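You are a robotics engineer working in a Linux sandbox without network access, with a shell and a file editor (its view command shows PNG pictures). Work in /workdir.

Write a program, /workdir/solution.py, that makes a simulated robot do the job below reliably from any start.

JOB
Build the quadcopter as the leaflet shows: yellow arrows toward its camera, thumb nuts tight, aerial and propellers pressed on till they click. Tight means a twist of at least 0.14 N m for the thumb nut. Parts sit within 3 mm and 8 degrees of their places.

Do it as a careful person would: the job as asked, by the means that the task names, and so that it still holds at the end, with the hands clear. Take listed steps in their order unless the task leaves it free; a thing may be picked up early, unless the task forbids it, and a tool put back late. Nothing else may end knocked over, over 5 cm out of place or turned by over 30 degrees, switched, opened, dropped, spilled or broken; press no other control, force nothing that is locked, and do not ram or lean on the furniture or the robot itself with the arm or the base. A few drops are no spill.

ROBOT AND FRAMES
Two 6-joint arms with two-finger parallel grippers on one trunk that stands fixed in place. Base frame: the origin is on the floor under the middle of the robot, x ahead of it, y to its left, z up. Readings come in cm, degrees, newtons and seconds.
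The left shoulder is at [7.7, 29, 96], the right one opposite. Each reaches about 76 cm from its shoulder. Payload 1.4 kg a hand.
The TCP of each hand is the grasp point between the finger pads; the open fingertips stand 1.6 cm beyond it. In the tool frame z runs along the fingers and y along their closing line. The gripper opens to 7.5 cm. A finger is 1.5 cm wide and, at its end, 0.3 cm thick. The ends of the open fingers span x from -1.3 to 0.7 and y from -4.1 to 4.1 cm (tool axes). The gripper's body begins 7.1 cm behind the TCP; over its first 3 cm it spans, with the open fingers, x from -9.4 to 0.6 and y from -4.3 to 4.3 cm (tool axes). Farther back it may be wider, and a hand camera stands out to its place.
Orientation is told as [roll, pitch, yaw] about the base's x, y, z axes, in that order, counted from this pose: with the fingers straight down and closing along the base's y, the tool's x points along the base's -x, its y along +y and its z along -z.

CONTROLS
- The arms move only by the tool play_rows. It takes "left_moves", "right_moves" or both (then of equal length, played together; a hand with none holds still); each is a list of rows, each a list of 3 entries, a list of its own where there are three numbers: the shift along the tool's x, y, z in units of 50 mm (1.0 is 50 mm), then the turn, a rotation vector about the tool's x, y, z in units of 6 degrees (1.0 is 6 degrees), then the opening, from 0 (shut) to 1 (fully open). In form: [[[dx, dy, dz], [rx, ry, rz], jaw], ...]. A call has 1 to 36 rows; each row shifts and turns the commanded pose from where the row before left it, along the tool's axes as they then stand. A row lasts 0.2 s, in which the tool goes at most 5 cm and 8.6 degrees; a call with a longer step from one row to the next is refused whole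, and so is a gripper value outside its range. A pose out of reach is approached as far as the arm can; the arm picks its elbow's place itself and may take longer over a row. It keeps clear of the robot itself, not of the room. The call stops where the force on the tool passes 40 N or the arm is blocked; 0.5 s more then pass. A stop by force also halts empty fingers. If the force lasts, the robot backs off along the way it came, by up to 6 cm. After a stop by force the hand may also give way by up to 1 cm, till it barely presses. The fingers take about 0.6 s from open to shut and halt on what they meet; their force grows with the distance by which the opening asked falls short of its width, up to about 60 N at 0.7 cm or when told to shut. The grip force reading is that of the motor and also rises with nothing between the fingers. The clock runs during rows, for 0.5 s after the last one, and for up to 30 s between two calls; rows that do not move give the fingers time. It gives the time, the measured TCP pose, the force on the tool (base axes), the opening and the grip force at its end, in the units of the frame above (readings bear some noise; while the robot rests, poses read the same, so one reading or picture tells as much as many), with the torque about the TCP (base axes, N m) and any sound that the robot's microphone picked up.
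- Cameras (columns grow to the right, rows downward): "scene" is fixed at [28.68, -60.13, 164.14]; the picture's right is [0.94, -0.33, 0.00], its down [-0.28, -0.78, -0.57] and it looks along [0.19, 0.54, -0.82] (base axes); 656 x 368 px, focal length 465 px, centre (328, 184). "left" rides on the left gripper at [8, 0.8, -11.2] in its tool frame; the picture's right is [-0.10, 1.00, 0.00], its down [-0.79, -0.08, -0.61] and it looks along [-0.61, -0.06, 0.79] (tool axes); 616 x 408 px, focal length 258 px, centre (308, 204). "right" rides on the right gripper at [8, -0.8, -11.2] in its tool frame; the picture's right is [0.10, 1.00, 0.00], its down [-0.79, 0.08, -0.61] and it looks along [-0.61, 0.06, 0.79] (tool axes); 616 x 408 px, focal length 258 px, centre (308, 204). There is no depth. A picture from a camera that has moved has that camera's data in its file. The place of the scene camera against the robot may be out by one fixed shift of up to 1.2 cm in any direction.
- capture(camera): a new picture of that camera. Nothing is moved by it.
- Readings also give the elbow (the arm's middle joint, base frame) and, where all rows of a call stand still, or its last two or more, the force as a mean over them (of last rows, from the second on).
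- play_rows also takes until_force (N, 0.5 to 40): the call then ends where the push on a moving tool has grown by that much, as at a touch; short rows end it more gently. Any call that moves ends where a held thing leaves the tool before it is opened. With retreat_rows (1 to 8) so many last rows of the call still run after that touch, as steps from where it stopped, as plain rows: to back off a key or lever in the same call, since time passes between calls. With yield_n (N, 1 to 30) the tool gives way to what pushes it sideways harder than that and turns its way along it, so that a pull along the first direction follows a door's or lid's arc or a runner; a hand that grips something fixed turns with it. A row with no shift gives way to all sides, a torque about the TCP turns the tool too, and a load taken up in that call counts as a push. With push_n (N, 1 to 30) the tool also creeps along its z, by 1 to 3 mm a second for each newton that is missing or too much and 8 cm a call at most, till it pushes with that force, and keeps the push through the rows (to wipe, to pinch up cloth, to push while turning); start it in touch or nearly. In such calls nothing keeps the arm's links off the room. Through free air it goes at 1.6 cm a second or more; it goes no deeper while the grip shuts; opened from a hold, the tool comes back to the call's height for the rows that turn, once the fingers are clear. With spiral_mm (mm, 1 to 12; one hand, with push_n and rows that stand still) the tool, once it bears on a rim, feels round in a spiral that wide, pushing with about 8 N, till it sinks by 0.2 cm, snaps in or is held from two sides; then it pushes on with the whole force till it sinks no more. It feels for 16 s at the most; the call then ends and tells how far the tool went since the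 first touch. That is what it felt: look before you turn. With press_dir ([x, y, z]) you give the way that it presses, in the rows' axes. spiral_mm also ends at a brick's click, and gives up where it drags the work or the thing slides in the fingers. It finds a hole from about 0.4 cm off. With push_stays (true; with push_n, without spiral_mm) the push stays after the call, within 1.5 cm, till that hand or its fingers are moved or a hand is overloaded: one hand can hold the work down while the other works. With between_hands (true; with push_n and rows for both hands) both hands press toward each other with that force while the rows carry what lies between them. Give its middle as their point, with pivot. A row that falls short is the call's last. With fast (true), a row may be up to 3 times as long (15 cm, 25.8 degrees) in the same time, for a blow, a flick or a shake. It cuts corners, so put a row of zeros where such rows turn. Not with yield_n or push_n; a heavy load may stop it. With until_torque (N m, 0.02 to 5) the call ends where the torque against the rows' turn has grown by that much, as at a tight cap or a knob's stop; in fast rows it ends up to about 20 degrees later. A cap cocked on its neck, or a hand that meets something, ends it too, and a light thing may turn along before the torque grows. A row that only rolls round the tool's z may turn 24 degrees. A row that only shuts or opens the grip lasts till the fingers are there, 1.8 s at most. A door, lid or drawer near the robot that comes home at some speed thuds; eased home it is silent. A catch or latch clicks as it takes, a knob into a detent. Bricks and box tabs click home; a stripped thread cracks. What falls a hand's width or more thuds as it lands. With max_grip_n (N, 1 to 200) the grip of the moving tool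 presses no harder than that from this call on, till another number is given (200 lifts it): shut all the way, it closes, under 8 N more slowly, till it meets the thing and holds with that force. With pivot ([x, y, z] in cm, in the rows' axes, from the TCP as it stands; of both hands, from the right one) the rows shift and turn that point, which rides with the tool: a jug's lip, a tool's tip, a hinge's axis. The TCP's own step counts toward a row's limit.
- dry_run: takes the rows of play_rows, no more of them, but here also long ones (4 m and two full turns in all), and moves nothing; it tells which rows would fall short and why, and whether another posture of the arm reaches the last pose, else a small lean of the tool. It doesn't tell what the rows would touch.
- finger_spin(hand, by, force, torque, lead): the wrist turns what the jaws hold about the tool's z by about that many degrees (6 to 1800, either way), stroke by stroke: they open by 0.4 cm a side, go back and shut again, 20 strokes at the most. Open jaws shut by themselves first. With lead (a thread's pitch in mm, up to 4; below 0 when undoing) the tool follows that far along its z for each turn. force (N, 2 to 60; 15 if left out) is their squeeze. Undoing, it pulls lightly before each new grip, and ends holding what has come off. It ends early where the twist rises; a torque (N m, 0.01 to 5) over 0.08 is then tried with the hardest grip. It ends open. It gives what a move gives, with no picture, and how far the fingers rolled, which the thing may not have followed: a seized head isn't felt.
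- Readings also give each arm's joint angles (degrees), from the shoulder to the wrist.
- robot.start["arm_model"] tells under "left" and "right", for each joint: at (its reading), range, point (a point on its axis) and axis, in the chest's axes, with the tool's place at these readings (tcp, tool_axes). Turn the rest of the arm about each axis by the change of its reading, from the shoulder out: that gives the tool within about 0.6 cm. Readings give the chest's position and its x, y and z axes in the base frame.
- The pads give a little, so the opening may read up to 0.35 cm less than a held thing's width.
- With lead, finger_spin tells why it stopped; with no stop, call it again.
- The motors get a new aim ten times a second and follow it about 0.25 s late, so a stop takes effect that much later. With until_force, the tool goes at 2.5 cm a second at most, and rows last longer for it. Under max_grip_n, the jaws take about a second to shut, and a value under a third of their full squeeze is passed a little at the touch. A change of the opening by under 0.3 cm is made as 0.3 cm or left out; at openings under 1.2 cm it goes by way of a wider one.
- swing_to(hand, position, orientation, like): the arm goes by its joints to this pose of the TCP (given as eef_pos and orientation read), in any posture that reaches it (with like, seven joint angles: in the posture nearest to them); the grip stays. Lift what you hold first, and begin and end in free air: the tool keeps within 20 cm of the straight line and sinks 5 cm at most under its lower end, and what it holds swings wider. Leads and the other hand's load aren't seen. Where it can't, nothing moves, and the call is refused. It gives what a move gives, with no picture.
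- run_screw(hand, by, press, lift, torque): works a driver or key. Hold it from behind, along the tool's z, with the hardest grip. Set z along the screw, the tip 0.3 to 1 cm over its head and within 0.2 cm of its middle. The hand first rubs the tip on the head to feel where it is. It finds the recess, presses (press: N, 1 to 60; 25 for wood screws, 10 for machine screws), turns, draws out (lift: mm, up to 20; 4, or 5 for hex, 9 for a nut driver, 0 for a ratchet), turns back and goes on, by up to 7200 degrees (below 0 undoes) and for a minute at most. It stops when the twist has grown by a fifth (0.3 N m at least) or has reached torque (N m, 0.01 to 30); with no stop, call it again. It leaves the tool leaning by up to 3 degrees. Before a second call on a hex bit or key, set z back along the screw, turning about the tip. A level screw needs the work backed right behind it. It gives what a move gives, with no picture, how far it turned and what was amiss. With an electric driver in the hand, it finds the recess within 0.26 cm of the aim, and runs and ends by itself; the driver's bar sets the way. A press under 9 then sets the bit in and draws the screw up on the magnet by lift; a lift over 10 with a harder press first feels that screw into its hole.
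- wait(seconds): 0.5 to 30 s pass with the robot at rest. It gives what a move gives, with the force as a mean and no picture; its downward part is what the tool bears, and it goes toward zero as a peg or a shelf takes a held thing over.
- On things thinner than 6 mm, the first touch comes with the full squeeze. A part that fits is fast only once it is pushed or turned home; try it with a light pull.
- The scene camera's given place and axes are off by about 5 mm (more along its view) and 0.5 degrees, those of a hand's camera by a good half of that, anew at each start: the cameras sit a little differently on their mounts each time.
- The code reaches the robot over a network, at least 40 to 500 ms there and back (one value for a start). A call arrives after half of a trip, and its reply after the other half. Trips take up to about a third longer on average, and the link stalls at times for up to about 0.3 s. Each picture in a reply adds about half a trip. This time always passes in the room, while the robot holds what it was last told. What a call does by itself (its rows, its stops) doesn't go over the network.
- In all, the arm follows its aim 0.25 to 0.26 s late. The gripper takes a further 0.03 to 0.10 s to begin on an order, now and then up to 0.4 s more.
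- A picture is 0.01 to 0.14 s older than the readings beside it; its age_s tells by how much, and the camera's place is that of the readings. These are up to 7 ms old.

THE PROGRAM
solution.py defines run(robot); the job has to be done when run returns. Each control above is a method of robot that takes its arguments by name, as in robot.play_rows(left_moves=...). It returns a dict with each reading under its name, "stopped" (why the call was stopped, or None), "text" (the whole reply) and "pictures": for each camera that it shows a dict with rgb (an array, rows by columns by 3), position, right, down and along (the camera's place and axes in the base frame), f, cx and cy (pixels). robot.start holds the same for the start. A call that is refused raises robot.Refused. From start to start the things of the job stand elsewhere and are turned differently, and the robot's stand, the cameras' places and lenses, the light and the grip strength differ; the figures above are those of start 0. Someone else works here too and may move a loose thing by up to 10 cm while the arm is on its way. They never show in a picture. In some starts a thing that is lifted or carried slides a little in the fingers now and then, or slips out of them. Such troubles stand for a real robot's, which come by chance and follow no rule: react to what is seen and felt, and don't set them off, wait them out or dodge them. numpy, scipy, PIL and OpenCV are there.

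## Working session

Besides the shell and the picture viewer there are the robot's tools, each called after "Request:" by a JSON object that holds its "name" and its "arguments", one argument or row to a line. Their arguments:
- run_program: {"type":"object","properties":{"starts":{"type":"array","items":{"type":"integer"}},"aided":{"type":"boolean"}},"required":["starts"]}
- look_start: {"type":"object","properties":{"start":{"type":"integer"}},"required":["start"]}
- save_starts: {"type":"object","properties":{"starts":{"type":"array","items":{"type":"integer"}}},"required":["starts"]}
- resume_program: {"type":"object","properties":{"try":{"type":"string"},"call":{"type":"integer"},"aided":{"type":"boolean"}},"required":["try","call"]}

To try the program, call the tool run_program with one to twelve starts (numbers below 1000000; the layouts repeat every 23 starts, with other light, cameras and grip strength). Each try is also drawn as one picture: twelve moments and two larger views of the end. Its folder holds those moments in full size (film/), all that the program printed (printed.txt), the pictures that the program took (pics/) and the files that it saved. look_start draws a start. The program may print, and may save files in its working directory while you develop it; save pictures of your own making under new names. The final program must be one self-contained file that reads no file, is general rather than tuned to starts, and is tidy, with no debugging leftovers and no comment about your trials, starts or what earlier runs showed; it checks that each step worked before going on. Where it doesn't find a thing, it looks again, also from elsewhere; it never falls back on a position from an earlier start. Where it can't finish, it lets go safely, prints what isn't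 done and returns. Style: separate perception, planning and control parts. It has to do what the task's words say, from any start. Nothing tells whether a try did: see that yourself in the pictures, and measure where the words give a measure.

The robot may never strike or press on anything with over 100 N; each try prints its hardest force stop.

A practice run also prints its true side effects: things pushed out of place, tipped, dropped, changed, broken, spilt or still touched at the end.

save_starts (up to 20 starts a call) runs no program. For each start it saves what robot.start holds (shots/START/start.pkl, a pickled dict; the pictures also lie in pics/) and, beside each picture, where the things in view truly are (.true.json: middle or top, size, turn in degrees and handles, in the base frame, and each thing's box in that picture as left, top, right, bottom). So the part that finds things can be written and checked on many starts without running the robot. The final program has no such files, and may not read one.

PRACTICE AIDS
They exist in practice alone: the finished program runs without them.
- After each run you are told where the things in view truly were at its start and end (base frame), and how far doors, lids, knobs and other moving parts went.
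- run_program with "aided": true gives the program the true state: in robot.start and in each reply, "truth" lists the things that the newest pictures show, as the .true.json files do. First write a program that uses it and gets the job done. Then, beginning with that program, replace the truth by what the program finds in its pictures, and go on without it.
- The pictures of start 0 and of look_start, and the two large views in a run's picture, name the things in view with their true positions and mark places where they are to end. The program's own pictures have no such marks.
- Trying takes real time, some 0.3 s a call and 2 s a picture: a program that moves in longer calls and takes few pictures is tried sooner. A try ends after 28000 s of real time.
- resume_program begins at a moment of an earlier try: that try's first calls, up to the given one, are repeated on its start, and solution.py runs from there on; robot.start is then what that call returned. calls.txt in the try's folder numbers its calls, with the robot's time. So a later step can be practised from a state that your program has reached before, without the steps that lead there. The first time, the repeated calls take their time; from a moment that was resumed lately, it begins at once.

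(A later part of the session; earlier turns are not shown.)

```bash
cd /workdir; cat src/80_job.py
```

```text
# ========================================================================= control: handling parts

class Handler:
    """Moves the hands about, looks with them, and takes parts up and puts them down."""
    HOVER = 3.0

    def __init__(self, robot):
        self.rig = Rig(robot)
        self.scene = self.planner = None

    def relief(self):
        return self.planner.fixed_relief(self.scene.loose) if self.planner else Relief([])

    def travel(self, hand, goal, opening, other_goal=None):
        """Takes a hand to a pose through free air, and the other one to its goal or out of the way; tells if it is there."""
        other = self.rig.other(hand)
        for _ in range(2):
            routes = self._routes(hand, goal, other_goal)
            if routes is None:
                return False
            moves = {hand: (routes[0], opening)} | ({other: (routes[1], FULL_OPENING)} if np.ptp(routes[1], axis=0).any() else {})
            if self.rig.follow(moves):
                break
        return norm(hand.tool[:3, 3] - goal[:3, 3]) < 2.5

    def _routes(self, hand, goal, other_goal):
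        """Routes of equal length for both hands, by way of poses at the sides if they would come too near."""
        other, relief = self.rig.other(hand), self.relief()

        def route(own, start, end):
            load = apply(own.held.pose, own.held.shape.cloud) if own.held else np.zeros((0, 3))
            return start[None] if start is end else route_between(own.chain, start, end, relief, load)

        if other_goal is None:
            roomy = arm_gaps(hand.chain, route(hand, hand.tool, goal), other.chain, other.tool[None]).min() > 3 * ARMS_APART
            other_goal = other.tool if roomy else home_pose(other.chain)
        for by_way_of in ([], [(hand.tool, aside_pose(other.chain))], [(aside_pose(hand.chain), aside_pose(other.chain))]):
            stops = [(hand.tool, other.tool), *by_way_of, (goal, other_goal)]
            legs = [staggered([hand.chain, other.chain], [route(hand, a[0], b[0]), route(other, a[1], b[1])])
                    for a, b in zip(stops, stops[1:])]
            if all(legs):
                return [np.concatenate(own) for own in zip(*legs)]
        return None

    def go_home(self):
        left, right = self.rig.hands
        self.travel(left, home_pose(left.chain), FULL_OPENING, home_pose(right.chain))

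    def look(self, *hands):
        views = self.rig.look(*hands)
        if self.scene:
            self.scene.balance(views)
        return views

    def look_from(self, stations):
        """Pictures from both hands at each of these pairs of poses."""
        views, (left, right) = [], self.rig.hands
        for left_goal, right_goal in stations:
            self.travel(left, left_goal, FULL_OPENING, right_goal)
            views += self.look(left, right)
        return views

    def survey(self, scatter):
        return self.look_from(survey_stations(self.relief(), scatter))

    def look_round(self, place, count):
        return self.look_from(round_of(self.scene.chains, place, count, self.relief()))

    def search(self, place=None):
        """Looks for missing parts: round the place where one was lost, then over the whole mat, then on the drone."""
        scene = self.scene
        if place is not None:
            place = np.r_[place[:2], MAT_TOP + 1]
            scene.search_near(self.look_round(place, 3), place)
        if place is None or any(map(scene.missing, LOOSE_KINDS)):
            scene.search(self.survey(1))
        if any(map(scene.missing, LOOSE_KINDS)):
            scene.search_near(self.look_round(scene.built[0].middle, 4), scene.built[0].middle)

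    def lose(self, part):
        self.scene.loose.remove(part)
        self.search(part.middle)

    def take(self, hand, move):
        """Grips the move's part and lifts it; tells whether the hand then holds it."""
        part, rig, scene = move.taking.part, self.rig, self.scene
        grasp = inverse(part.pose) @ move.taking.pose @ move.grip
        if not self._come_over(hand, part, grasp, move.taking.opening, move.grip):
            return False
        beside = moved(part.pose @ grasp, lead_in(part, grasp))
        rig.settle(hand, approach(beside, 1.4), 0.25 * (move.taking.opening - move.width), 0.5, 2)
        rig.glide(hand, moved(beside, 0.1 * Z), 0.5)
        rig.settle(hand, part.pose @ grasp, 0.12, 0.13, 3)
        miss = offset(hand.tool, part.pose @ grasp) * [1, 0, 1, 0, 1, 0]
        if norm(miss[:3]) < min(0.3 + 0.1 * part.failures, 0.6):
            rig.shut(hand, gently=part.kind in PROPELLERS and not move.leaving.slot)
        if hand.opening or abs(hand.stance.width - move.width + 0.1) > 0.35:
            part.failures += 1
            self.planner.blame(part.kind, move.grip)
            rig.open(hand, move.taking.opening)
            rig.glide(hand, moved(hand.tool, self.HOVER * Z))
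            if part.failures % 2:
                self.look_again(hand, part)
            else:
                self.lose(part)
            return False
        scene.loose.remove(part)
        hand.held = Body(part.shape, nudge(miss) @ inverse(move.grip), hand.side, part.kind)
        hand.grip, hand.held_width = move.grip, hand.stance.width
        scene.carried.append(hand.held)
        rig.glide(hand, moved(hand.tool, self.HOVER * Z), 1.2)
        self.check_hold(hand)
        return True

    def _come_over(self, hand, part, grasp, opening, grip):
        """Brings the open hand over a part; tells whether its camera finds the part as it was planned for."""
        expected, scene = part.pose, self.scene
        if not self.travel(hand, approach(part.pose @ grasp, self.HOVER), opening):
            part.failures += 1
            return False
        first = self.look(hand)
        score = scene.refit(part, first, 0.35)
        if score < scene.DOUBTFUL:
            self.planner.blame(part.kind, grip)
            self.lose(part)
            return False
        if not part.kind.alike(part.pose, expected, 0.7, 8):
            part.failures += 1
            return False
        self.rig.glide(hand, approach(part.pose @ grasp, 1.6))
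        second = self.look(hand)
        scene.best_fit(part, [part.pose], first + second, (0.15, 0.15, 0.1), (3, 3, 6 / part.shape.radius))
        if agreement(part, second, scene.bodies) < score / 2:
            self.rig.glide(hand, moved(hand.tool, self.HOVER * Z))
            self.look_again(hand, part)
            return False
        return True

    def look_again(self, hand, part):
        """Fits a lying part anew with the camera of the hand that is over it, and searches if that doesn't show it."""
        if self.scene.refit(part, self.look(hand), 0.4) < self.scene.DOUBTFUL:
            self.lose(part)

    def check_hold(self, hand):
        """Measures with the hand's own camera how its part lies in the fingers."""
        views, scene = self.look(hand), self.scene
        Fit(views, scene.bodies, Unknowns({hand.held: hand.hold_belief(0.2)}, [], [])).run(10, 6, 3)
        if agreement(hand.held, views, scene.bodies) < scene.CONVINCING and scene.find_in_hand(hand.held, views):
            hand.grip = inverse(hand.held.pose)

    def adapted(self, hand, leaving, grip):
        """The way of leaving the held part that was planned for this grip, or another one if it has slid far."""
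        slide = offset(np.eye(4), hand.held.pose @ grip)
        if norm(slide[:3]) < 0.35 and norm(slide[3:]) < rad(7):
            return leaving
        return self.planner.adapted(hand.chain, hand.held, hand.held_width, leaving)

    def release(self, hand):
        """Forgets the hold on a part; returns the part as it was last held."""
        part = Body(hand.held.shape, hand.part_pose, kind=hand.held.kind)
        self.scene.carried.remove(hand.held)
        hand.held = None
        return part

    def let_go(self, hand, play):
        """Opens the fingers and lifts the hand off the part, which it returns."""
        part = self.release(hand)
        self.rig.trace(hand, [hand.tool])
        self.rig.open(hand, hand.held_width + 0.1 + 2 * play)
        self.rig.glide(hand, moved(hand.tool, self.HOVER * Z))
        return part

    def put_down(self, hand, leaving):
        """Puts the held part down at a spot, if the hand gets there."""
        grip = inverse(hand.held.pose)
        if not self.travel(hand, moved(leaving.pose @ grip, self.HOVER * Z), 0):
            return
        self.check_hold(hand)
        planned, leaving = leaving, self.adapted(hand, leaving, grip) or leaving
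        tool = leaving.pose @ inverse(hand.held.pose)
        if leaving is not planned and not self.travel(hand, moved(tool, self.HOVER * Z), 0):
            return
        self.rig.glide(hand, moved(tool, 0.5 * Z))
        self.rig.settle(hand, moved(tool, 0.05 * Z), 0.25, 0.12, 2)
        part = self.let_go(hand, Grips.PLAY)
        part.pose = leaving.rest
        self.scene.loose.append(part)
        self.look_again(hand, part)

    def set_aside(self, hand):
        """Puts the held part on the mat: at a free spot, or else straight down where the hand is."""
        for _ in range(3):
            leaving = hand.held and self.planner.any_spot(hand.chain, hand.held.kind, inverse(hand.held.pose), hand.held_width, hand.part_pose)
            if leaving:
                self.put_down(hand, leaving)
        if hand.held:
            height = max(apply(hand.part_pose, hand.held.shape.corners)[:, 2].min() - MAT_TOP, 0.5)
            self.rig.trace(hand, moved(hand.tool, -np.arange(0, height, 0.4)[:, None] * Z), until_force=10)
            self.search(self.let_go(hand, Grips.PLAY).middle)


# =========================================================================== control: fitting parts

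class Fitter(Handler):
    """Puts held parts into their slots, and makes them fast."""
    # The twists at which the last strokes on a nut end: three that feel its seat, and two that draw it up.
    NUT_TWISTS = (0.15, 0.15, 0.15, 0.25, 0.3)

    def fit(self, hand, leaving, grip):
        """Fits the held part in its slot, where it was to be left with this grip; tells whether that went at the first go."""
        slot, tries = leaving.slot, 0
        for margin in (3, 6, 9, 6):
            leaving, grip = self.adapted(hand, leaving, grip), inverse(hand.held.pose)
            if not (leaving and leaving.slot) or tries == 2:
                break
            seat = Seat(slot, inverse(slot.goal) @ leaving.pose)
            if not self.bring(hand, seat, margin) or self.adapted(hand, leaving, grip) is not leaving:
                continue
            tries += 1
            if self.engage(hand, seat) and self.lower(hand, seat) and (not slot.kind.push or self.click_home(hand, seat)):
                self.leave(hand, seat)
                return tries == 1
            self.rig.trace(hand, [hand.tool])
            self.rig.glide(hand, seat.raised(slot.entry + 1.5) @ inverse(hand.held.pose), free=False)
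        return False

    def watched(self, hand, tools, opening, point, margin):
        """Takes a hand to the first of these poses, and the other one to where its camera looks on."""
        other = self.rig.other(hand)
        watch = watch_pose(other.chain, other.tool, point, hand.chain, tools, hand.stance.width, self.relief(), self.scene.built, margin)
        return self.travel(hand, tools[0], opening, watch)

    def align(self, hand, seat, spread):
        """Measures with both cameras how the held part lies in the hand and stands to the part that is to bear it."""
        views, scene, host = self.look(*self.rig.hands), self.scene, seat.slot.host.part
        hosts = {} if host.kind is BASE else {host: host.belief(0.03, 0.5)}
        score = scene.measure({hand.held: hand.hold_belief(spread)} | hosts, views, round(3 + 30 * spread), 5, 3)[0]
        if score < scene.CONVINCING and scene.find_in_hand(hand.held, views):
            hand.grip = inverse(hand.held.pose)
            score = scene.measure({hand.held: hand.hold_belief(spread)} | hosts, views, 5, 3)[0]
        return score > scene.FAINT

    def bring(self, hand, seat, margin):
        """Takes the held part to just over its slot; tells whether both cameras then show it there."""
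        entry = seat.slot.entry
        tools = moved(seat.pose @ inverse(hand.held.pose), np.array([entry + 2.2, 0, entry + 5])[:, None] * Z)
        if not self.watched(hand, tools, 0, apply(seat.pose, entry * Z), margin):
            return False
        self.rig.glide(hand, moved(tools[1], (entry + 1.2) * Z))
        return self.align(hand, seat, 0.25)

    def engage(self, hand, seat):
        """Sets the held part on its post or into its socket; tells whether it has gone in."""
        rig, entry = self.rig, seat.slot.entry
        for attempt in range(3):
            rig.glide(hand, seat.raised(entry + 0.4) @ inverse(hand.held.pose))
            self.align(hand, seat, 0.1)
            if hand.chain.room(seat.raised(np.array([0, entry])) @ inverse(hand.held.pose)).min() < 0:
                return False
            for aside in [0] + [0.15 * np.exp(1j * (attempt + 2.1 * k)) for k in range(3 * bool(attempt))]:
                mouth = moved(seat.raised(entry), [aside.real, aside.imag, 0])
                rig.settle(hand, moved(mouth, 0.25 * Z) @ inverse(hand.held.pose), 0.07, 0.15, 2)
                rig.press(hand, moved(mouth, np.array([0.1, 0, 0, 0, 0])[:, None] * Z), [0, 0, 1, 2, 3])
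                if self.screw_on(hand, seat) if seat.slot.kind is NUT else seat.height_of(hand.part_pose) < entry - min(0.35, entry / 3):
                    return True
                rig.press(hand, moved(mouth, np.array([0, 0.2, 0.3])[:, None] * Z), 0)
        return False

    def holds_fast(self, hand):
        """Whether the held part stays where it is under a light pull."""
        before = hand.part_pose
        self.rig.press(hand, moved(before, np.array([0, 0.4, 0.8, 1.2, 1.2])[:, None] * Z), 0)
        fast = hand.part_pose[2, 3] - before[2, 3] < 0.7
        self.rig.press(hand, [before] * 2, 0)
        return fast

    def screw_on(self, hand, seat):
        """Gives the held nut its first turn on the post; tells whether the thread has taken it."""
        at = seat.raised(seat.height_of(hand.part_pose))
        self.rig.press(hand, at @ turn(Z, -rad([5, 10, 15, 20, 20, 20])), [3, 3, 3, 3, 1, 0])
        return self.holds_fast(hand)

    def lower(self, hand, seat):
        """Slides the held part down to its seat or catch, and wriggles it where it hangs; tells whether it has come there."""
        if seat.slot.kind is NUT:
            return True
        for force in (2, 3, 4, 5):
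            height = seat.height_of(hand.part_pose)
            heights = np.r_[np.arange(height, 0.8, -0.5), np.arange(min(height, 0.8), 0, -0.25), 0, 0]
            self.rig.press(hand, seat.raised(heights), np.r_[np.full(len(heights) - 1, force - 2), force])
            self.align(hand, seat, 0.15)
            height = seat.height_of(hand.part_pose)
            if norm((hand.part_pose - seat.pose)[:2, 3]) > 0.5:
                return False
            if height < (0.38 if seat.slot.kind.push else 0.2):
                return True
            phases = np.linspace(0, 4 * np.pi, 21)
            wriggle = turn(Z, rad(5) * np.sin(phases / 2)) @ turn(X, rad(2) * np.sin(phases)) @ turn(Y, rad(2) * np.sin(1.5 * phases))
            self.rig.press(hand, seat.raised(height) @ wriggle, np.minimum(np.arange(len(phases)) - 2, force))
        return False

    def click_home(self, hand, seat):
        """Presses the held part on, harder each time, till it clicks; tells whether it has, or at least holds a pull."""
        slot, at = seat.slot, seat.raised(seat.height_of(hand.part_pose))
        for force in slot.kind.push * np.array([1, 1.2, 1.4, 1.6]):
            self.rig.heard = ""
            self.rig.press(hand, [at] * 12, force * np.array([0.3, 0.55, 0.75, 0.9, 1, 1, 1, 0.75, 0.5, 0.25, 0, 0]), slot.kind in PROPELLERS)
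            slot.fast = "snap" in self.rig.heard or "click" in self.rig.heard
            if slot.fast:
                return True
        return self.holds_fast(hand)

    def leave(self, hand, seat):
        """Lets the part go. Unless it is fast, it counts as fitted only if the cameras then show it in its place."""
        slot, scene = seat.slot, self.scene
        slot.part = part = self.let_go(hand, Grips.LEAST_PLAY)
        scene.built.append(part)
        if slot.fast:
            part.pose = seat.pose
            return
        views = self.look(*self.rig.hands)
        if scene.measure({part: part.belief(0.2, 3)}, views, 10, 5, 3)[0] < scene.CONVINCING:
            scene.best_fit(part, [part.pose, *seat.raised(np.linspace(0, slot.entry, 6))], views, 0.2, 4)
        self.confirm([slot], views)

    def confirm(self, slots, views):
        """Takes the parts of these slots for loose ones again if the views don't show them in their places."""
        for slot in slots:
            part = slot.part
            shown = agreement(part, views, self.scene.bodies) > self.scene.FAINT
            if not (shown and slot.holds(part.pose)):
                slot.part = None
                self.scene.built.remove(part)
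                self.scene.loose.append(part)
                if not shown:
                    self.lose(part)

    def tighten(self, slot):
        """Turns a nut down its post; it is fast once it resists the twist and the cameras show it on its seat."""
        nut, seat = slot.part, Seat(slot, np.eye(4))
        side, tools = self.planner.stroke(nut, seat.pose)
        hand, opening = self.rig.hand(side), 2 * nut.shape.high[0] + 2 * Grips.LEAST_PLAY
        over = moved(tools[-1], (slot.entry + 1.6) * Z)
        slot.tightenings += 1
        if not self.watched(hand, np.concatenate([[moved(over, Z)], tools[::2]]), opening, nut.middle, 4):
            return
        self.rig.glide(hand, over)
        self.scene.measure({nut: nut.belief((0.02, 0.02, 0.15), 0.5)}, self.look(*self.rig.hands), 6, 3)
        resists = self.turn_down(hand, tools, opening, nut, max(seat.height_of(nut.pose), 0))
        self.rig.trace(hand, [hand.tool], opening)
        self.rig.glide(hand, moved(hand.tool, self.HOVER * Z))
        views = self.look(*self.rig.hands)
        self.scene.measure({nut: nut.belief((0.05, 0.05, 0.2), 1)}, views, 8, 4, 3)
        slot.fast = resists and seat.height_of(nut.pose) < 0.25
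        if not slot.fast:
            self.confirm([slot], views)

    def turn_down(self, hand, tools, opening, nut, height):
        """Turns a nut that stands so high over its seat stroke by stroke; tells whether it has come to resist the twist."""
        rig, advance = self.rig, THREAD_PITCH * (len(tools) - 1) * STROKE_STEP / (2 * np.pi)
        rig.settle(hand, moved(tools[-1], (height + 1.2) * Z), 0.12, 0.3, 2)
        rig.settle(hand, moved(tools[-1], height * Z), 0.15, 0.2, 3)
        firm = 0
        for _ in range(math.ceil((height + 0.2) / advance) + len(self.NUT_TWISTS)):
            rig.regrip(hand, moved(tools, height * Z), opening)
            if abs(hand.stance.width - 2 * nut.shape.high[0] + 0.15) > 0.3:
                break
            stopped = rig.trace(hand, moved(tools[1:], height * Z), until_torque=self.NUT_TWISTS[firm])
            if stopped and "torque" not in stopped:
                break
            firm = firm + 1 if stopped or hand.twist > 0.17 or firm > 2 else 0
            if firm == len(self.NUT_TWISTS):
                return True
            nut.pose, height = moved(nut.pose, -min(advance, height) * Z), max(height - advance, 0)
        return False


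# ================================================================================= control: the job

class Builder(Fitter):
    """Goes through the leaflet step by step, and looks each step over before the next."""
    MOST_ROUNDS, MOST_DEAD_ENDS, MOST_TIGHTENINGS = 110, 5, 4

    def __init__(self, robot):
        super().__init__(robot)
        self.steps, self.checked, self.dead_ends = [], 0, 0

    def begin(self):
        """Surveys the table; tells whether the base plate is found."""
        for scatter in (0, 1, 1):
            self.scene = Scene(self.survey(scatter), {hand.side: hand.chain for hand in self.rig.hands})
            if self.scene.built:
                self.planner, self.steps = Planner(self.scene), leaflet_steps(self.scene.built[0])
                if any(map(self.scene.missing, LOOSE_KINDS)):
                    self.search()
                return True
        return False

    def build(self):
        """Works till all steps are checked or nothing more can be done, and ends with the hands empty and clear."""
        for _ in range(self.MOST_ROUNDS):
            if self.checked == len(self.steps) or self.dead_ends == self.MOST_DEAD_ENDS:
                break
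            self.guarded(self.advance)
        self.guarded(self.empty_hands)
        self.go_home()

    def guarded(self, action):
        """Runs an action, and looks for the part if one slips out of the fingers on the way."""
        try:
            action()
        except Dropped as dropped:
            hand = dropped.args[0]
            self.planner.blame(hand.held.kind, hand.grip)
            place = self.let_go(hand, Grips.PLAY).middle
            self.search(place)
            self.doubt(place)

    def doubt(self, place):
        """Has the last finished step looked over again if something has gone amiss near the drone while no nut holds it."""
        if norm((place - self.scene.built[0].middle)[:2]) < 16 and not any(slot.fast for step in self.steps for slot in step):
            self.checked = min(self.checked, max(sum(all(slot.done for slot in step) for step in self.steps) - 1, 0))

    def empty_hands(self):
        for hand in self.rig.hands:
            if hand.held:
                self.set_aside(hand)

    def advance(self):
        """Does the next thing that the first unchecked step needs."""
        step = self.steps[self.checked]
        self.empty_hands()
        self.adopt(step)
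        slack = [slot for slot in step if slot.kind is NUT and slot.part and not slot.fast and slot.tightenings < self.MOST_TIGHTENINGS]
        if slack:
            self.tighten(slack[0])
        elif all(slot.part for slot in step):
            self.checked += self.inspect(step)
        elif move := self.planner.next_move(self.open_steps()):
            self.carry_out(move)
        else:
            self.dead_ends += 1
            self.search()

    def open_steps(self):
        return [slots for slots in ([slot for slot in step if not slot.part] for step in self.steps) if slots]

    def adopt(self, step):
        """Counts those parts as fitted that were taken for loose ones, but sit in their slots."""
        for slot, part in itertools.product(step, list(self.scene.loose)):
            if not slot.part and part.kind is slot.kind and (slot.fast or not slot.kind.push) and slot.holds(part.pose):
                slot.part = part
                self.scene.loose.remove(part)
                self.scene.built.append(part)

    def inspect(self, step):
        """Looks from all round at the parts of a step that aren't fast; tells whether they sit in their slots."""
        slots = [slot for slot in step if not slot.fast]
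        if slots:
            views = self.look_round(np.mean([slot.part.middle for slot in slots], 0), 2)
            self.scene.measure({slot.part: slot.part.belief(0.1, 2) for slot in slots}, views, 8, 4, 3)
            self.confirm(slots, views)
        return all(slot.part for slot in step)

    def carry_out(self, move):
        hand, slot = self.rig.hand(move.side), move.leaving.slot
        if not self.take(hand, move):
            return
        if not slot:
            self.put_down(hand, self.adapted(hand, move.leaving, move.grip) or move.leaving)
            return
        slot.tried.append(move.leaving.pose @ move.grip)
        if not (self.fit(hand, move.leaving, move.grip) and slot.part):
            self.doubt(slot.goal[:3, 3])

    def undone(self):
        return [slot.name + (" isn't known to be fast" if slot.part else " isn't fitted") for step in self.steps for slot in step if not slot.done]


def run(robot):
    builder = Builder(robot)
    if builder.begin():
        builder.build()
        print("Not done: " + "; ".join(builder.undone()) + "." if builder.undone() else "The quadcopter is built.")
    else:
        print("Not done: the base plate wasn't found, so nothing was built.")
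```

```bash
cd /workdir; cat src/60_plan.py
```

```text
# =================================================================================== planning: room

def tool_pose(position, bearing, lean, spin=0.0):
    """The fingers lean from straight down toward a bearing, and are then spun about their own axis."""
    return moved(turn(Z, bearing) @ turn(Y, -np.asarray(lean)) @ pose(FINGERS_DOWN) @ turn(Z, spin), position)


def thinned(points, spacing):
    return points[np.unique(np.round(points / spacing), axis=0, return_index=True)[1]]


CAMERA = box((-1.5, 1.5), (-2.2, 2.2), (-2.6, 0.2), "dark").placed(shift(8, 0, -11.2) @ turn(Y, rad(-37.7)))
HAND = Shape([*PALM.solids, CAMERA, box((-2, 8.5), (-0.8, 0.8), (-13.3, -11.7), "dark"),
              rod(3.6, (-20, -13), "dark", at=(-4.4, 0), sides=8)], spacing=0.5)


def hand_clouds():
    """Points on the fingertips, the fingers and the rest of the hand, each with the side that it opens to."""
    finger = FINGERS[0]
    end, root = (np.array([(x, y, z) for x in (least, 0.6) for y in (inner, outer)]) for z, least, inner, outer in FINGER_SECTIONS[:2])
    faces = np.linspace((end[:2] + end[2:]) / 2, (root[:2] + root[2:]) / 2, 4)[1:]
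    tip = np.vstack([rows.reshape(-1, 3) for rows in (np.linspace(end, root, 10), np.linspace(end[:2], end[2:], 5)[1:-1], faces)])
    shank = thinned(finger.cloud[finger.cloud[:, 2] < -1.2], 1.2)
    rest = np.vstack([CAMERA.corners, thinned(HAND.cloud, 2.2)])
    pairs = [np.vstack([np.c_[points * [1, side, 1], np.full(len(points), side / 2)] for side in (1, -1)]) for points in (tip, shank)]
    return *pairs, np.c_[rest, np.zeros(len(rest))]


FINGERTIPS, SHANKS, HAND_BULK = hand_clouds()
# What stands round the mat, in its axes: the table, the leaflet behind the mat, and room for other things.
SURROUNDINGS = Shape([box((-21.5, 40), (-60, 60), (-1, TABLE_TOP - MAT_TOP), "white"), box((29, 40), (-60, 60), (0, 30), "white"),
                      Solid([(x, y, z) for x, z in ((21.5, 0), (40, 0), (29, 28), (40, 28)) for y in (-20, 20)], "white"),
                      *(box((-21, 40), (56 * side, 60 * side), (0, 10), "white") for side in (1, -1))], spacing=20)


class Relief:
    """The heights of bodies on a grid, once for each of three margins round them."""
    CELL, MARGINS, LOW, SIZE = 0.1, (1, 4, 10), np.array([15, -80]), (950, 1600)

    def __init__(self, bodies):
        self.heights = np.zeros((len(self.MARGINS), *self.SIZE), np.float32)
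        for body in bodies:
            (i, j), patch = self._patch(body.shape, body.pose.tobytes())
            field = self.heights[:, i:i + patch.shape[1], j:j + patch.shape[2]]
            np.maximum(field, patch[:, :field.shape[1], :field.shape[2]], out=field)

    @classmethod
    @functools.lru_cache(200)
    def _patch(cls, shape, packed_pose):
        """The first cell and the heights of the piece of the grid that one body covers."""
        at = moved(np.frombuffer(packed_pose).reshape(4, 4), np.r_[-cls.LOW, 0])
        cells = apply(at, shape.corners)[:, :2] / cls.CELL
        first = np.maximum(cells.min(0) - max(cls.MARGINS) - 1, 0).astype(int)
        heights = np.zeros(np.maximum(cells.max(0) + max(cls.MARGINS) + 2 - first, 1).astype(int), np.float32)
        normals = shape.normals @ at[:3, :3].T
        planes = np.split(np.c_[normals, shape.levels + normals @ at[:3, 3]], shape.starts[1:])
        for solid, own in zip(shape.solids, planes):
            corners, own = apply(at, solid.corners), own[own[:, 2] > 0.15]
            outline = cv2.convexHull(np.round(8 * (corners[:, :2] / cls.CELL - first - 0.5))[:, ::-1].astype(np.int32))
            i, j = np.nonzero(cv2.fillConvexPoly(np.zeros(heights.shape, np.uint8), outline, 1, shift=3))
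            tops = (own[:, 3] - (np.c_[i, j] + first + 0.5) * cls.CELL @ own[:, :2].T) / own[:, 2]
            heights[i, j] = np.maximum(heights[i, j], tops.min(1, initial=corners[:, 2].max()))
        discs = [cv2.getStructuringElement(cv2.MORPH_ELLIPSE, (2 * margin + 1,) * 2) for margin in cls.MARGINS]
        return first, np.array([cv2.dilate(heights, disc) for disc in discs])

    def gaps(self, poses, points, margins, widths=0.0):
        """For each margin and pose, the least height of the points over the relief.

        A fourth column of the points tells what share of the width they move along y.
        """
        points = np.c_[points[:, :3], np.ones(len(points)), points[:, 3:].sum(1)].T.astype(np.float32)
        rows = np.concatenate([poses[:, :3], poses[:, :3, 1:2] * np.reshape(widths, (-1, 1, 1))], 2).astype(np.float32)
        rows[:, :2, 3] -= self.LOW
        rows[:, :2] /= self.CELL
        gaps = np.zeros((len(margins), len(poses)))
        for first in range(0, len(poses), 1000):
            x, y, z = np.swapaxes(rows[first:first + 1000], 0, 1) @ points
            cells = x.astype(np.int32) * self.SIZE[1] + y.astype(np.int32)
            gaps[:, first:first + 1000] = [(z - self.heights[k].take(cells, mode="clip")).min(1) for k in margins]
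        return gaps

    def hand_cost(self, tools, widths, openings):
        """How tight it is for a hand to come straight down to these poses and shut; infinite where it would touch."""
        costs, rows = np.zeros(len(tools)), np.arange(len(tools))
        checks = [(FINGERTIPS, openings, (0, 1, 2), 0.12, 0.4), (HAND_BULK, openings, (2,), 0.4, 2),
                  (SHANKS, openings, (1, 2), 0.2, 0.6), (FINGERTIPS, widths, (0,), 0.12, 0.13)]
        for cloud, apart, margins, least, ample in checks:
            gaps = self.gaps(tools[rows], cloud, margins, apart[rows])
            costs[rows] += np.where(gaps[0] < least, np.inf, 0.5 * np.clip((ample - gaps) / (ample - least), 0, 1).sum(0))
            rows = rows[np.isfinite(costs[rows])]
        return costs

    def part_cost(self, kind, poses):
        """Infinite where a part that comes straight down to these poses would be too near to something."""
        return np.where(self.gaps(poses, kind.shape.cloud, [1])[0] > -0.1, 0, np.inf)


def reach_cost(chain, tools, rise=3.0):
    """How near to the arm's limits it is to be at these poses, and so far over them."""
    room = chain.room(tools)
    rows = room > 0.2
    room[rows] = np.minimum(room[rows], chain.room(moved(tools[rows], rise * Z)) + 0.2)
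    return np.where(room > 0.2, 0.3 * np.maximum(3.5 - room, 0) + np.maximum(1.5 - room, 0) ** 2, np.inf)


def push_cost(chain, kind, poses, tools):
    """How hard it is for the arm to press a part home with its tool at these poses."""
    joints = chain.joints_for(tools)
    lead = kind.push * chain.lead(joints, (inverse(tools) @ poses)[:, :3, 3], kind in PROPELLERS)
    beyond = np.maximum(chain.limits[:, 0] - joints - 1.3 * lead, joints + 1.3 * lead - chain.limits[:, 1])
    return (np.abs(lead).max(1) / rad(8)) ** 2 + np.maximum(beyond, 0).sum(1) / rad(2)


# ================================================================================== planning: grips

# A way to hold a part: the tool's pose and the point between the pads in the part's axes, the width
# there, the cost, and what it adds to the cost to fit the part with this grip.
Grip = collections.namedtuple("Grip", "pose site width cost fitting")
LEANS = [-45, -40, -30, -20, -10, 0, 10, 20, 30, 35, 40, 45, 50, 55, 60]


def handle(site, bearings, width, depths, leans=LEANS, cost=0.0, fitting=0.0, axes=np.eye(4)):
    """Grips on a site of a part, from bearings and with leans in degrees, and with the fingertips so far past it."""
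    return [Grip(moved(axes @ tool_pose((0, 0, 0), rad(bearing), rad(lean)), site) @ shift(0.38 * max(depth, 0), 0, depth - 1.55),
                 site, width, cost + 1.2 * (max(depths) - depth), fitting + 0.3 * ((lean - 15) / 25) ** 2)
            for bearing in bearings for lean in leans for depth in depths]


def end_handle(site, width, depths, cost, pitch=0.0):
    """Grips that shut along a part's z, or so far off it, while it lies on its side."""
    return [grip for side in (1, -1) for grip in handle(site, (0, 180), width, depths, LEANS, cost, np.inf, turn(X, pitch + side * np.pi / 2))]


def handles_of(kind):
    along, across, all_round, over = (0, 180), (90, 270), range(0, 360, 30), range(-140, 141, 5)
    if kind in (ORANGE_ARM, BLUE_ARM):
        return [*(grip for x, fitting in ((2.4, 0), (3.6, 0.4), (6.0, 2.5)) for grip in handle((x, 0, 0.45), along, 1.56, (0.45, 0.7, 1.0), fitting=fitting)),
                *handle((-1, 0, 0.6), along, 1.62, (0.1, 0.4), cost=2, fitting=np.inf),
                *handle((MOTOR_OUT, 0, 1.75), all_round, 2.72, [0.2], LEANS[3:], 0.7, 6),
                *handle((MOTOR_OUT, 0, 1.9), across, 2.72, (0.4, 0.9), over[::2], 1, np.inf),
                *handle((MOTOR_OUT, 0, -0.9), across, 1.55, [0.4], range(-180, 180, 10), 1, np.inf)]
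    if kind is POWER_BOARD:
        return [grip for bearing, width in zip(range(0, 360, 90), (3.22, 3.36) * 2) for back, cost in ((0, 0), (1.1, 0.7))
                for grip in handle(apply(turn(Z, rad(bearing)), (-back, 0, 1.1)), [bearing], width, (-0.1, 0.15, 0.5), cost=cost)]
    if kind is DECK:
        return [*(grip for x in (0, -1.5, 1.5) for grip in handle((x, 0, 1.2), along, 3.0, (0, 0.25, 0.55), cost=0.5 * abs(x))),
                *handle((0, 0, 1.2), across, 5.0, (0, 0.25, 0.55), cost=0.3),
                *handle((-SOCKET_BACK, 0, 2.5), all_round, 1.52, (-0.1, 0.35), LEANS[5:], 0.8, 1.5)]
    if kind is SPACER:
        return handle((0, 0, 1.55), [0], 1.27, (0.2, 0.5, 0.8), over)
    if kind is NUT:
        return handle((0, 0, 0.85), [0], 2.1, (0, 0.2, 0.45), over)
    if kind is AERIAL:
        pin_in_sight, pin_hidden = [lean for lean in over if lean >= 15], [lean for lean in over if lean < 15]
        return [*(grip for leans, fitting in ((pin_in_sight, 0), (pin_hidden, np.inf))
                  for grip in handle((0, 0, 5.85), [0], 3.8, (0.5, 1.0, 1.4), leans, 0, fitting)),
                *handle((0, 0, 1.45), [0], 1.24, (-0.1, 0.3), over, 1, np.inf),
                *handle((0, 0, 3.2), [0], 0.6, [0.4], over, 1.2, np.inf), *end_handle((0, 1.2, 6.03), 1.49, (0.1, 0.5), 1.2)]
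    return [*handle((0, 0, 0.85), along, 1.57, (0.1, 0.3, 0.55)),
            *(grip for z, cost in ((1.35, 0.5), (1.55, 0.7), (1.75, 1.1))
              for grip in handle((0, 0, z), across, 1.57, (0, 0.4), [*range(-100, 30, 10), *range(30, 101, 5)], cost, 2.5)),
            *end_handle((0, 0, 1), 2.0, (-0.1, 0.3), 1),
            *(grip for side in (1, -1) for grip in end_handle((2.6 * side, 0, 0.54), 0.2, (-0.1, 0.3), 2.5, side * BLADE_PITCH[kind.name]))]


# Rows of grips that can be used: the gripped part's pose, the grip's number, and the hand's pose, width and opening.
Options = collections.namedtuple("Options", "poses grips tools widths openings costs")


class Grips:
    """The ways of holding one kind of part. Its twins are the turns that leave it as it is."""
    PLAY, LEAST_PLAY = 0.45, 0.25
    PLAY_COSTS = {LEAST_PLAY: 2.0, 0.5: 0.6, 0.85: 0.0, 1.4: 0.0}

    def __init__(self, kind):
        self.kind = kind
        self.poses, self.sites, self.widths, self.costs, self.fitting = map(np.array, zip(*handles_of(kind)))
        spins = turn(Z, rad(np.arange(0, 360, 15.0)))
        self.twins = (kind.symmetries[:, None] @ spins).reshape(-1, 4, 4) if kind.is_round else kind.symmetries

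    def at(self, poses, costs=0.0, play=PLAY):
        """The grips from above on the part at each of these poses."""
        tools = poses[:, None] @ self.poses
        turns, grips = np.nonzero((tools[..., 2, 2] < -0.4) & (np.abs(tools[..., 2, 1]) < 0.6))
        costs = np.broadcast_to(costs, len(poses))[turns] + self.costs[grips]
        return Options(poses[turns], grips, tools[turns, grips], self.widths[grips], self.widths[grips] + 2 * play, costs)

    def loosely(self, at):
        """The grips on a part that lies so, with those that turn it a little as the fingers shut on it."""
        exact, rows = self.at(at @ self.twins), []
        sites, closing = apply(exact.poses, self.sites[exact.grips, None])[:, 0], exact.tools[:, :3, 1]
        slopes = np.arcsin(closing[:, 2])
        for levelling, twist, play in itertools.product((0, 1), rad([0, 12, -12, 24, -24, 33, -33]), self.PLAY_COSTS):
            needed = (np.abs(slopes) > 0.04 * levelling - 1e-6) & (np.abs(slopes) < 0.5 + (1 - levelling)) & (play < 1 + 3 * abs(twist))
            step = turn(Z, twist, sites) @ turn(unit(np.cross(closing, Z)), -levelling * slopes, sites)
            costs = exact.costs + 4 * (abs(twist) + levelling * np.abs(slopes)) + self.PLAY_COSTS[play]
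            option = Options(step @ exact.poses, exact.grips, step @ exact.tools, exact.widths, exact.widths + 2 * play, costs)
            rows.append([column[needed & (option.openings < FULL_OPENING)] for column in option])
        return Options(*map(np.concatenate, zip(*rows)))

    def lapsing(self, at):
        """The grips that leave a part so, with those from which it still has to tip back to its rest."""
        tilts = rad([0, 10, -10, 20, -20] if self.kind in PROPELLERS and at[2, 2] > 0.9 else [0])
        poses = at @ self.twins[:, None] @ shift(z=0.85 * np.abs(np.sin(tilts))) @ turn(X, tilts)
        return self.at(poses.reshape(-1, 4, 4), np.tile(3 * np.abs(tilts), len(self.twins)))

    def usable(self, found, at, relief, spun=False):
        """Those options in which the open hand gets past the relief, and past the part itself as it lies, or is spun to lie."""
        costs = found.costs + 3 * np.abs(found.tools[:, 2, 1])
        own, tools = Relief([Body(self.kind.shape, at)]), at @ self.poses[found.grips] if spun else found.tools
        near, farther = own.gaps(tools, FINGERTIPS, (0, 1), found.openings)
        costs = np.where((near > 0.1) & (np.abs(found.tools[:, 2, 1]) < 0.45), costs + 0.6 * (farther < 0.1) + 2 * np.maximum(0.3 - near, 0), np.inf)
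        rows = np.flatnonzero(np.isfinite(costs))
        costs[rows] += relief.hand_cost(found.tools[rows], found.widths[rows], found.openings[rows])
        rows = np.flatnonzero(np.isfinite(costs))
        costs[rows[own.gaps(tools[rows], SHANKS, [0], found.openings[rows])[0] < 0.1]] = np.inf
        return Options(*(column[np.isfinite(costs)] for column in found._replace(costs=costs)))


grips_of = functools.cache(Grips)


# ================================================================================== planning: moves

# Where a part is taken up: its pose as the shut fingers have it, and how far they must open before.
Taking = collections.namedtuple("Taking", "part pose opening")
# Where a part is let go: at its slot, or at a spot where it will come to this rest.
Leaving = collections.namedtuple("Leaving", "pose slot rest")
# One pick and place. The grip is the tool's pose in the part's axes.
Move = collections.namedtuple("Move", "side grip width taking leaving cost")
STROKE_STEP = rad(7.5)


class Table:
    """For each hand and grip, the cheapest way to take up or to leave a part."""

    def __init__(self, kind):
        self.costs = np.full((len(SIDES), len(grips_of(kind).poses)), np.inf)
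< truncated lines 241-385 >
...acks[kind][found.grips]
            costs += part.failures * RANDOM.uniform(0, 2, len(costs))
            for hand, chain in enumerate(self.scene.chains):
                table.offer(hand, found.grips, costs + reach_cost(chain, found.tools),
                            lambda row: Taking(part, found.poses[row], found.openings[row]))
        return table

    def _fittings(self, slots, ghosts):
        kind = slots[0].kind
        table, grips, fixed, loose = Table(kind), grips_of(kind), self.fixed_relief(ghosts), self.loose_relief()
        spins = rad(np.arange(0, 360, 15.0) if kind.is_round or kind in PROPELLERS else np.zeros(1))
        for slot in slots:
            found = grips.usable(grips.at(slot.goal @ turn(Z, spins), play=Grips.LEAST_PLAY), slot.goal, fixed, spun=True)
            crowding = loose.hand_cost(found.tools, found.widths, found.openings)
            costs = found.costs + np.minimum(crowding, self.CLEARING_COST) + grips.fitting[found.grips]
            for tool in slot.tried:
                change = offset(tool, found.tools) / np.r_[[1.5] * 3, rad([25] * 3)]
                costs += 1.5 * np.exp(-np.sum(change ** 2, -1))
            for hand, chain in enumerate(self.scene.chains):
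                effort = reach_cost(chain, found.tools, slot.entry + 1.2) + push_cost(chain, kind, found.poses, found.tools)
                table.offer(hand, found.grips, costs + effort, lambda row: Leaving(found.poses[row], slot, None))
        return table

    def _add_spots(self, parts, goals, spots, ghosts, keep_clear=()):
        """Offers to the table of spots those from which further moves lead these parts to the goals."""
        scene, kind, layers = self.scene, parts[0].kind, []
        relief = self.fixed_relief([*ghosts, *scene.loose])
        crowded = Relief([*scene.holders, *scene.built, *scene.loose, *ghosts, *keep_clear])
        for rest in kind.rests[:kind.rests_on_mat]:
            steps = self._free_places(kind, rest, crowded)[:80 if kind.is_round else 300]
            if len(steps):
                taking = self._spot_table(kind, True, rest, steps, relief)
                alike = kind not in PROPELLERS or rest[2, 2] < 0.9
                layers.append((rest, steps, taking[0], *(taking if alike else self._spot_table(kind, False, rest, steps, relief))))
        for rest, steps, taking, leaving, poses in layers * 4:
            onward = (taking + np.minimum(goals.costs, spots.costs)).min((1, 2)) + self.MOVE_COST + 1.5 * (rest[2, 2] < 0.9)
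            carried = cdist(steps[:, :2, 3], [part.middle[:2] for part in parts]).min(1)
            totals = leaving + (onward + 0.025 * carried)[:, None, None]
            for hand, (best, costs) in enumerate(zip(totals.argmin(0), totals.min(0))):
                spots.offer(hand, np.arange(len(best)), costs, lambda row: Leaving(poses(best[row], hand, row), None, steps[best[row]] @ rest))

    def _free_places(self, kind, rest, relief):
        """Random shifts and turns that bring a part from its rest to where it lies free on the mat."""
        places = apply(self.scene.mat.pose, RANDOM.uniform([-16, -40, 0], [12, 40, 0], (3000, 3)))
        steps = shift(*places.T[:2]) @ turn(Z, RANDOM.uniform(-np.pi, np.pi, len(places)))
        corners = apply(steps @ rest, kind.shape.corners[::4])
        steps = steps[beyond_mat(self.scene.mat, corners.reshape(-1, 3)).reshape(len(steps), -1).max(1) < -1]
        return steps[relief.gaps(moved(steps @ rest, -MAT_TOP / 2 * Z), thinned(kind.shape.cloud, 0.8), [2])[0] > 0]

    def _spot_table(self, kind, taking, rest, steps, relief):
        """The cost for each spot, hand and grip, and a function that gives the pose of the part gripped so."""
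        grips, middle = grips_of(kind), shift(*self.scene.mat.pose[:2, 3])
        at = middle @ rest
        found = grips.usable(grips.at(at @ grips.twins) if taking else grips.lapsing(at), at, Relief([self.scene.mat]))
        steps = steps @ inverse(middle)
        tools = steps[:, None] @ found.tools
        reach = np.array([reach_cost(chain, tools.reshape(-1, 4, 4)).reshape(tools.shape[:2]) for chain in self.scene.chains])
        spots, rows = np.nonzero(np.isfinite(reach).any(0))
        room = relief.hand_cost(tools[spots, rows], found.widths[rows], found.openings[rows]) + found.costs[rows]
        table = np.full((len(steps), len(SIDES), len(grips.poses)), np.inf)
        chosen = np.zeros(table.shape, int)
        for hand, costs in enumerate(room + reach[:, spots, rows]):
            order = np.argsort(-costs)
            cells = spots[order], hand, found.grips[rows[order]]
            table[cells], chosen[cells] = costs[order], rows[order]
        return table, lambda spot, hand, grip: steps[spot] @ found.poses[chosen[spot, hand, grip]]

    def stroke(self, nut, seat):
        """The hand that can make the longest clockwise sweep round a nut at its seat, and its poses on the way."""
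        leans, bearings = rad(LEANS), np.arange(0, -2 * np.pi, -STROKE_STEP)
        tips = np.c_[0.35 * np.sin(leans), 0 * leans, 0.35 + 0.55 * np.abs(np.sin(leans))]
        tools = shift(*seat[:3, 3]) @ turn(Z, bearings) @ (tool_pose(tips, 0, leans) @ shift(z=-1.55))[:, None]
        flat, sweeps = tools.reshape(-1, 4, 4), []
        widths = np.full(len(flat), 2 * NUT.shape.high[0])
        room = self.fixed_relief(self.scene.loose, nut).hand_cost(flat, widths, widths + 2 * Grips.LEAST_PLAY) + 1 + flat[:, 2, 2]
        for side, chain in zip(SIDES, self.scene.chains):
            costs = (room + reach_cost(chain, flat, 2)).reshape(tools.shape[:2])
            totals = np.zeros(costs.shape)
            for length in range(1, len(bearings) // 3):
                totals += np.roll(costs, 1 - length, 1)
                grip, first = np.unravel_index(totals.argmin(), totals.shape)
                merit = np.log(length) - 0.25 * totals[grip, first] / length
                sweeps.append((merit, side, np.roll(tools[grip], -first, 0)[:length]))
        return max(sweeps, key=lambda sweep: sweep[0])[1:]

    @staticmethod
    def _best(kind, takings, leavings):
        totals, grips = takings.costs + leavings.costs, grips_of(kind)
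        best = hand, grip = np.unravel_index(totals.argmin(), totals.shape)
        if np.isfinite(totals[best]):
            return Move(SIDES[hand], grips.poses[grip], grips.widths[grip], takings.ways[best], leavings.ways[best], totals[best])
        return None


# ================================================================================= planning: routes

# Balls round the hand and the wrist: x, y, z and radius in the tool's axes.
HAND_BALLS = np.array([(0, 0, 0, 1.9), (-1, 2.5, -1, 2.7), (-1, -2.5, -1, 2.7), (-3, 0, -4.5, 5.2), (-4.4, 0, -8, 6),
                       (-4.4, 0, -13, 4), (-4.4, 0, -17, 5), (8.6, 0, -12, 2.7), (3.5, 0, -12.5, 2.2)])
FOREARM_RADIUS, ARMS_APART = 4.5, 4.0
# Left hand's stations for the survey: x, y, z, and bearing, lean and spin in degrees.
SURVEY = [(60, 40, 92, -30, 30, 45), (54, 48, 88, -30, 15, 45), (48, 48, 88, 0, 0, 90), (36, 48, 88, -30, 30, 0),
          (42, 32, 88, 30, 15, -45), (60, 32, 92, 30, 30, 0), (54, 24, 92, 0, 15, 0), (42, 24, 88, 0, -10, 0),
          (36, 0, 92, 0, 15, 0), (48, 0, 92, -30, 15, 90), (54, 8, 92, -30, 15, 90), (60, 24, 92, -30, 15, 90)]


def survey_stations(relief, scatter):
    """Pairs of poses; the right hand goes round the mirrored stations half a round later, which keeps the hands apart."""
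    left = np.array(SURVEY, float)
    stations = np.vstack([left, np.roll(left * [1, -1, 1, -1, 1, -1], len(left) // 2, axis=0)])
    stations += scatter * RANDOM.uniform([-3, -3, 0, -8, -5, -15], [0, 3, 0, 8, 5, 15], stations.shape)
    tools = tool_pose(stations[:, :3], *rad(stations[:, 3:].T))
    tools[:, 2, 3] += np.clip(3 - relief.gaps(tools, np.vstack([FINGERTIPS, HAND_BULK]), [2], FULL_OPENING)[0], 0, 6)
    return zip(*np.split(tools, 2))


def approach(tool, height):
    """The pose so high over this one from which the fingers come in aslant, the more so the more they lean."""
    return moved(tool, height * Z - 1.4 * tool[:3, 2] * [1, 1, 0])


def lead_in(part, grasp):
    """From how far beside a grasp the fingers slide in: those that shut along a propeller's blades come from its dome."""
    return 0.6 * part.pose[:3, 2] * [1, 1, 0] * (part.kind in PROPELLERS and abs(grasp[0, 1]) > 0.8)


def home_pose(chain):
    return tool_pose((44, 40 * chain.sign, 96), 0, rad(15))


def aside_pose(chain):
    return tool_pose((30, 48 * chain.sign, 100), 0, rad(15))


def paced(route, speed=1.0):
    """Thins a dense route out to one pose a row, easing in and out."""
    shifts = norm(np.diff(route[:, :3, 3], axis=0), axis=1) / 4.0
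    turns = norm(rotvec(inverse(route[:-1]) @ route[1:]), axis=1) / rad(8)
    effort = np.r_[0, np.cumsum(np.maximum(shifts, turns))] / speed
    count = math.ceil(effort[-1] + 1.9)
    rates = np.minimum(np.minimum(np.arange(1, count + 1) * 0.35, (np.arange(count, 0, -1) - 0.6) * 0.35), 1)
    return route[np.minimum(np.searchsorted(effort, np.cumsum(rates) / rates.sum() * effort[-1]), len(route) - 1)]


def route_between(chain, start, goal, relief, load):
    """Rows of poses from start to goal: straight up, over the relief by even turns of the joints, straight down.

    The load holds the points of what is carried, in the tool's axes.
    """
    points = np.vstack([FINGERTIPS, SHANKS, HAND_BULK, np.c_[load, np.zeros(len(load))]])
    for level in np.arange(min(start[2, 3], goal[2, 3]), MAT_TOP + 30, 1.5):
        ends = np.array([moved(at, max(level - at[2, 3], 0) * Z) for at in (start, goal)])
        swing = chain.true_tool(np.linspace(*chain.joints_for(chain.reachable(ends)), 120))
        away = np.minimum(*(norm(swing[:, :3, 3] - at[:3, 3], axis=1) + 5 * angle_between(swing[:, :3, 0], at[:3, 0]) for at in ends))
        gaps = np.minimum(*(relief.gaps(swing, points, [2], width)[0] for width in (0, FULL_OPENING)))
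        if np.all(gaps > np.minimum(1 + 0.5 * away, 3)):
            break
    rise, descent = chain.reachable(blend(start, ends[0], 40)), chain.reachable(blend(ends[1], goal, 40))
    return paced(np.concatenate([[start], rise, swing[1:-1], descent]))


def arm_balls(chain, tools):
    """Balls round the forearm and the hand for each of these poses."""
    points = apply(chain.placement(), chain.forward(chain.joints_for(tools))[1])
    forearm = points[:, 2:3] + np.linspace(0, 1, 5)[:, None] * (points[:, 3:4] - points[:, 2:3])
    return np.concatenate([apply(tools, HAND_BALLS[:, :3]), forearm], 1), np.r_[HAND_BALLS[:, 3], [FOREARM_RADIUS] * 5]


def arm_gaps(chain, tools, other_chain, other_tools):
    """The gap between the two arms for each pair of their poses."""
    (a, radii), (b, other_radii) = arm_balls(chain, tools), arm_balls(other_chain, other_tools)
    distances = cdist(a.reshape(-1, 3), b.reshape(-1, 3)).reshape(*a.shape[:2], *b.shape[:2])
    return (distances - radii[:, None, None] - other_radii).min((1, 3))


def staggered(chains, routes):
    """The two routes with one of them delayed as little as keeps the arms apart, or None if nothing does."""
    gaps = arm_gaps(chains[0], routes[0], chains[1], routes[1])
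    clear = ndimage.minimum_filter(gaps, 3, mode="nearest") >= min(ARMS_APART, gaps[0, 0] - 0.7, gaps[-1, -1] - 0.7)
    lengths = np.array(gaps.shape)
    delays = [np.array([max(-k, 0), max(k, 0)]) for k in range(-lengths[1] - 1, lengths[0] + 2)]
    for delay in sorted(delays, key=lambda delay: ((lengths + delay).max(), delay.sum())):
        rows = np.clip(np.arange((lengths + delay).max())[:, None] - delay, 0, lengths - 1)
        if clear[rows[:, 0], rows[:, 1]].all():
            return [route[own] for route, own in zip(routes, rows.T)]
    return None


def viewpoints(chain, point, distances, slopes, relief):
    """Random free poses from which a hand's camera sees a point within these distances and slopes, and its lines of sight."""
    count = 5000
    bearings = heading(point - chain.foot) + RANDOM.uniform(-1.3, 1.3, count)
    lenses = tool_pose((0, 0, 0), bearings, RANDOM.uniform(-0.2, 0.9, count), RANDOM.uniform(-1.5, 1.5, count)) @ chain.mount
    sights = (lenses[:, :3, :3] @ unit(RANDOM.uniform([-0.75, -0.5, 1], [0.75, -0.22, 1], (count, 3)))[..., None])[..., 0]
    lenses[:, :3, 3] = point - RANDOM.uniform(*distances, (count, 1)) * sights
    tools = lenses @ inverse(chain.mount)
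    rows = np.flatnonzero((chain.room(tools) > 2) & (-sights[:, 2] > slopes[0]) & (-sights[:, 2] < slopes[1]))
    rows = rows[relief.gaps(tools[rows], np.vstack([FINGERTIPS, HAND_BULK]), [2], FULL_OPENING)[0] > 3]
    return tools[rows], point - lenses[rows, :3, 3]


def watch_pose(chain, present, point, other_chain, other_tools, other_width, relief, built, margin):
    """A pose from which an idle hand's camera sees a point well, and from the side of the other hand's view."""
    tools, sights = viewpoints(chain, point, (15, 30), (0.2, 0.8), relief)
    rows = arm_gaps(chain, tools, other_chain, other_tools).min(1) > ARMS_APART + margin
    if not rows.any():
        return None
    tools, sights = tools[rows], sights[rows]
    sideways = unit(np.cross(point - (other_tools[0] @ other_chain.mount)[:3, 3], Z))
    merits = np.abs(unit(sights) @ sideways) + 0.3 * unit(sights)[:, 2] - norm(sights, axis=1) / 25 - norm(tools[:, :3, 3] - present[:3, 3], axis=1) / 150
    marks = np.array([(0.7 * a, 0.7 * b, z) for a, b in CORNERS for z in (0, 1)] + [(0, 0, 0.2)] * 4)
    eyes, towards = np.repeat(point - sights, len(marks), 0), (sights[:, None] + marks).reshape(-1, 3)
    hidden = np.zeros(len(eyes), bool)
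    fingers = [Body(shape, other_tools[0] @ shift(y=side * other_width / 2)) for shape, side in zip(FINGERS, (1, -1))]
    for body in [Body(HAND, other_tools[0]), *fingers, *built]:
        hidden |= body.shape.cast(apply(inverse(body.pose), eyes), unit(towards) @ body.pose[:3, :3])[0] < norm(towards, axis=1) - 0.9
    return tools[np.argmax(merits - 2 * hidden.reshape(len(tools), -1).mean(1))]


def round_of(chains, point, count, relief):
    """So many pairs of poses from which the hands see a point from sides as different as can be."""
    choices, seen, pairs = [viewpoints(chain, point, (22, 34), (0.45, 1), relief) for chain in chains], [], []
    for _ in range(count):
        pair = [aside_pose(chain) for chain in chains]
        for own in np.argsort([norm(chain.foot - point) for chain in chains]):
            tools, sights = choices[own]
            rows = np.flatnonzero(arm_gaps(chains[own], tools, chains[1 - own], pair[1 - own][None])[:, 0] > ARMS_APART + 5)
            if len(rows):
                novelty = cdist(unit(sights[rows]), seen).min(1) if seen else 0
                best = rows[np.argmax(novelty - norm(sights[rows], axis=1) / 40)]
                pair[own] = tools[best]
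                seen.append(unit(sights[best]))
        pairs.append(pair)
    return pairs
```

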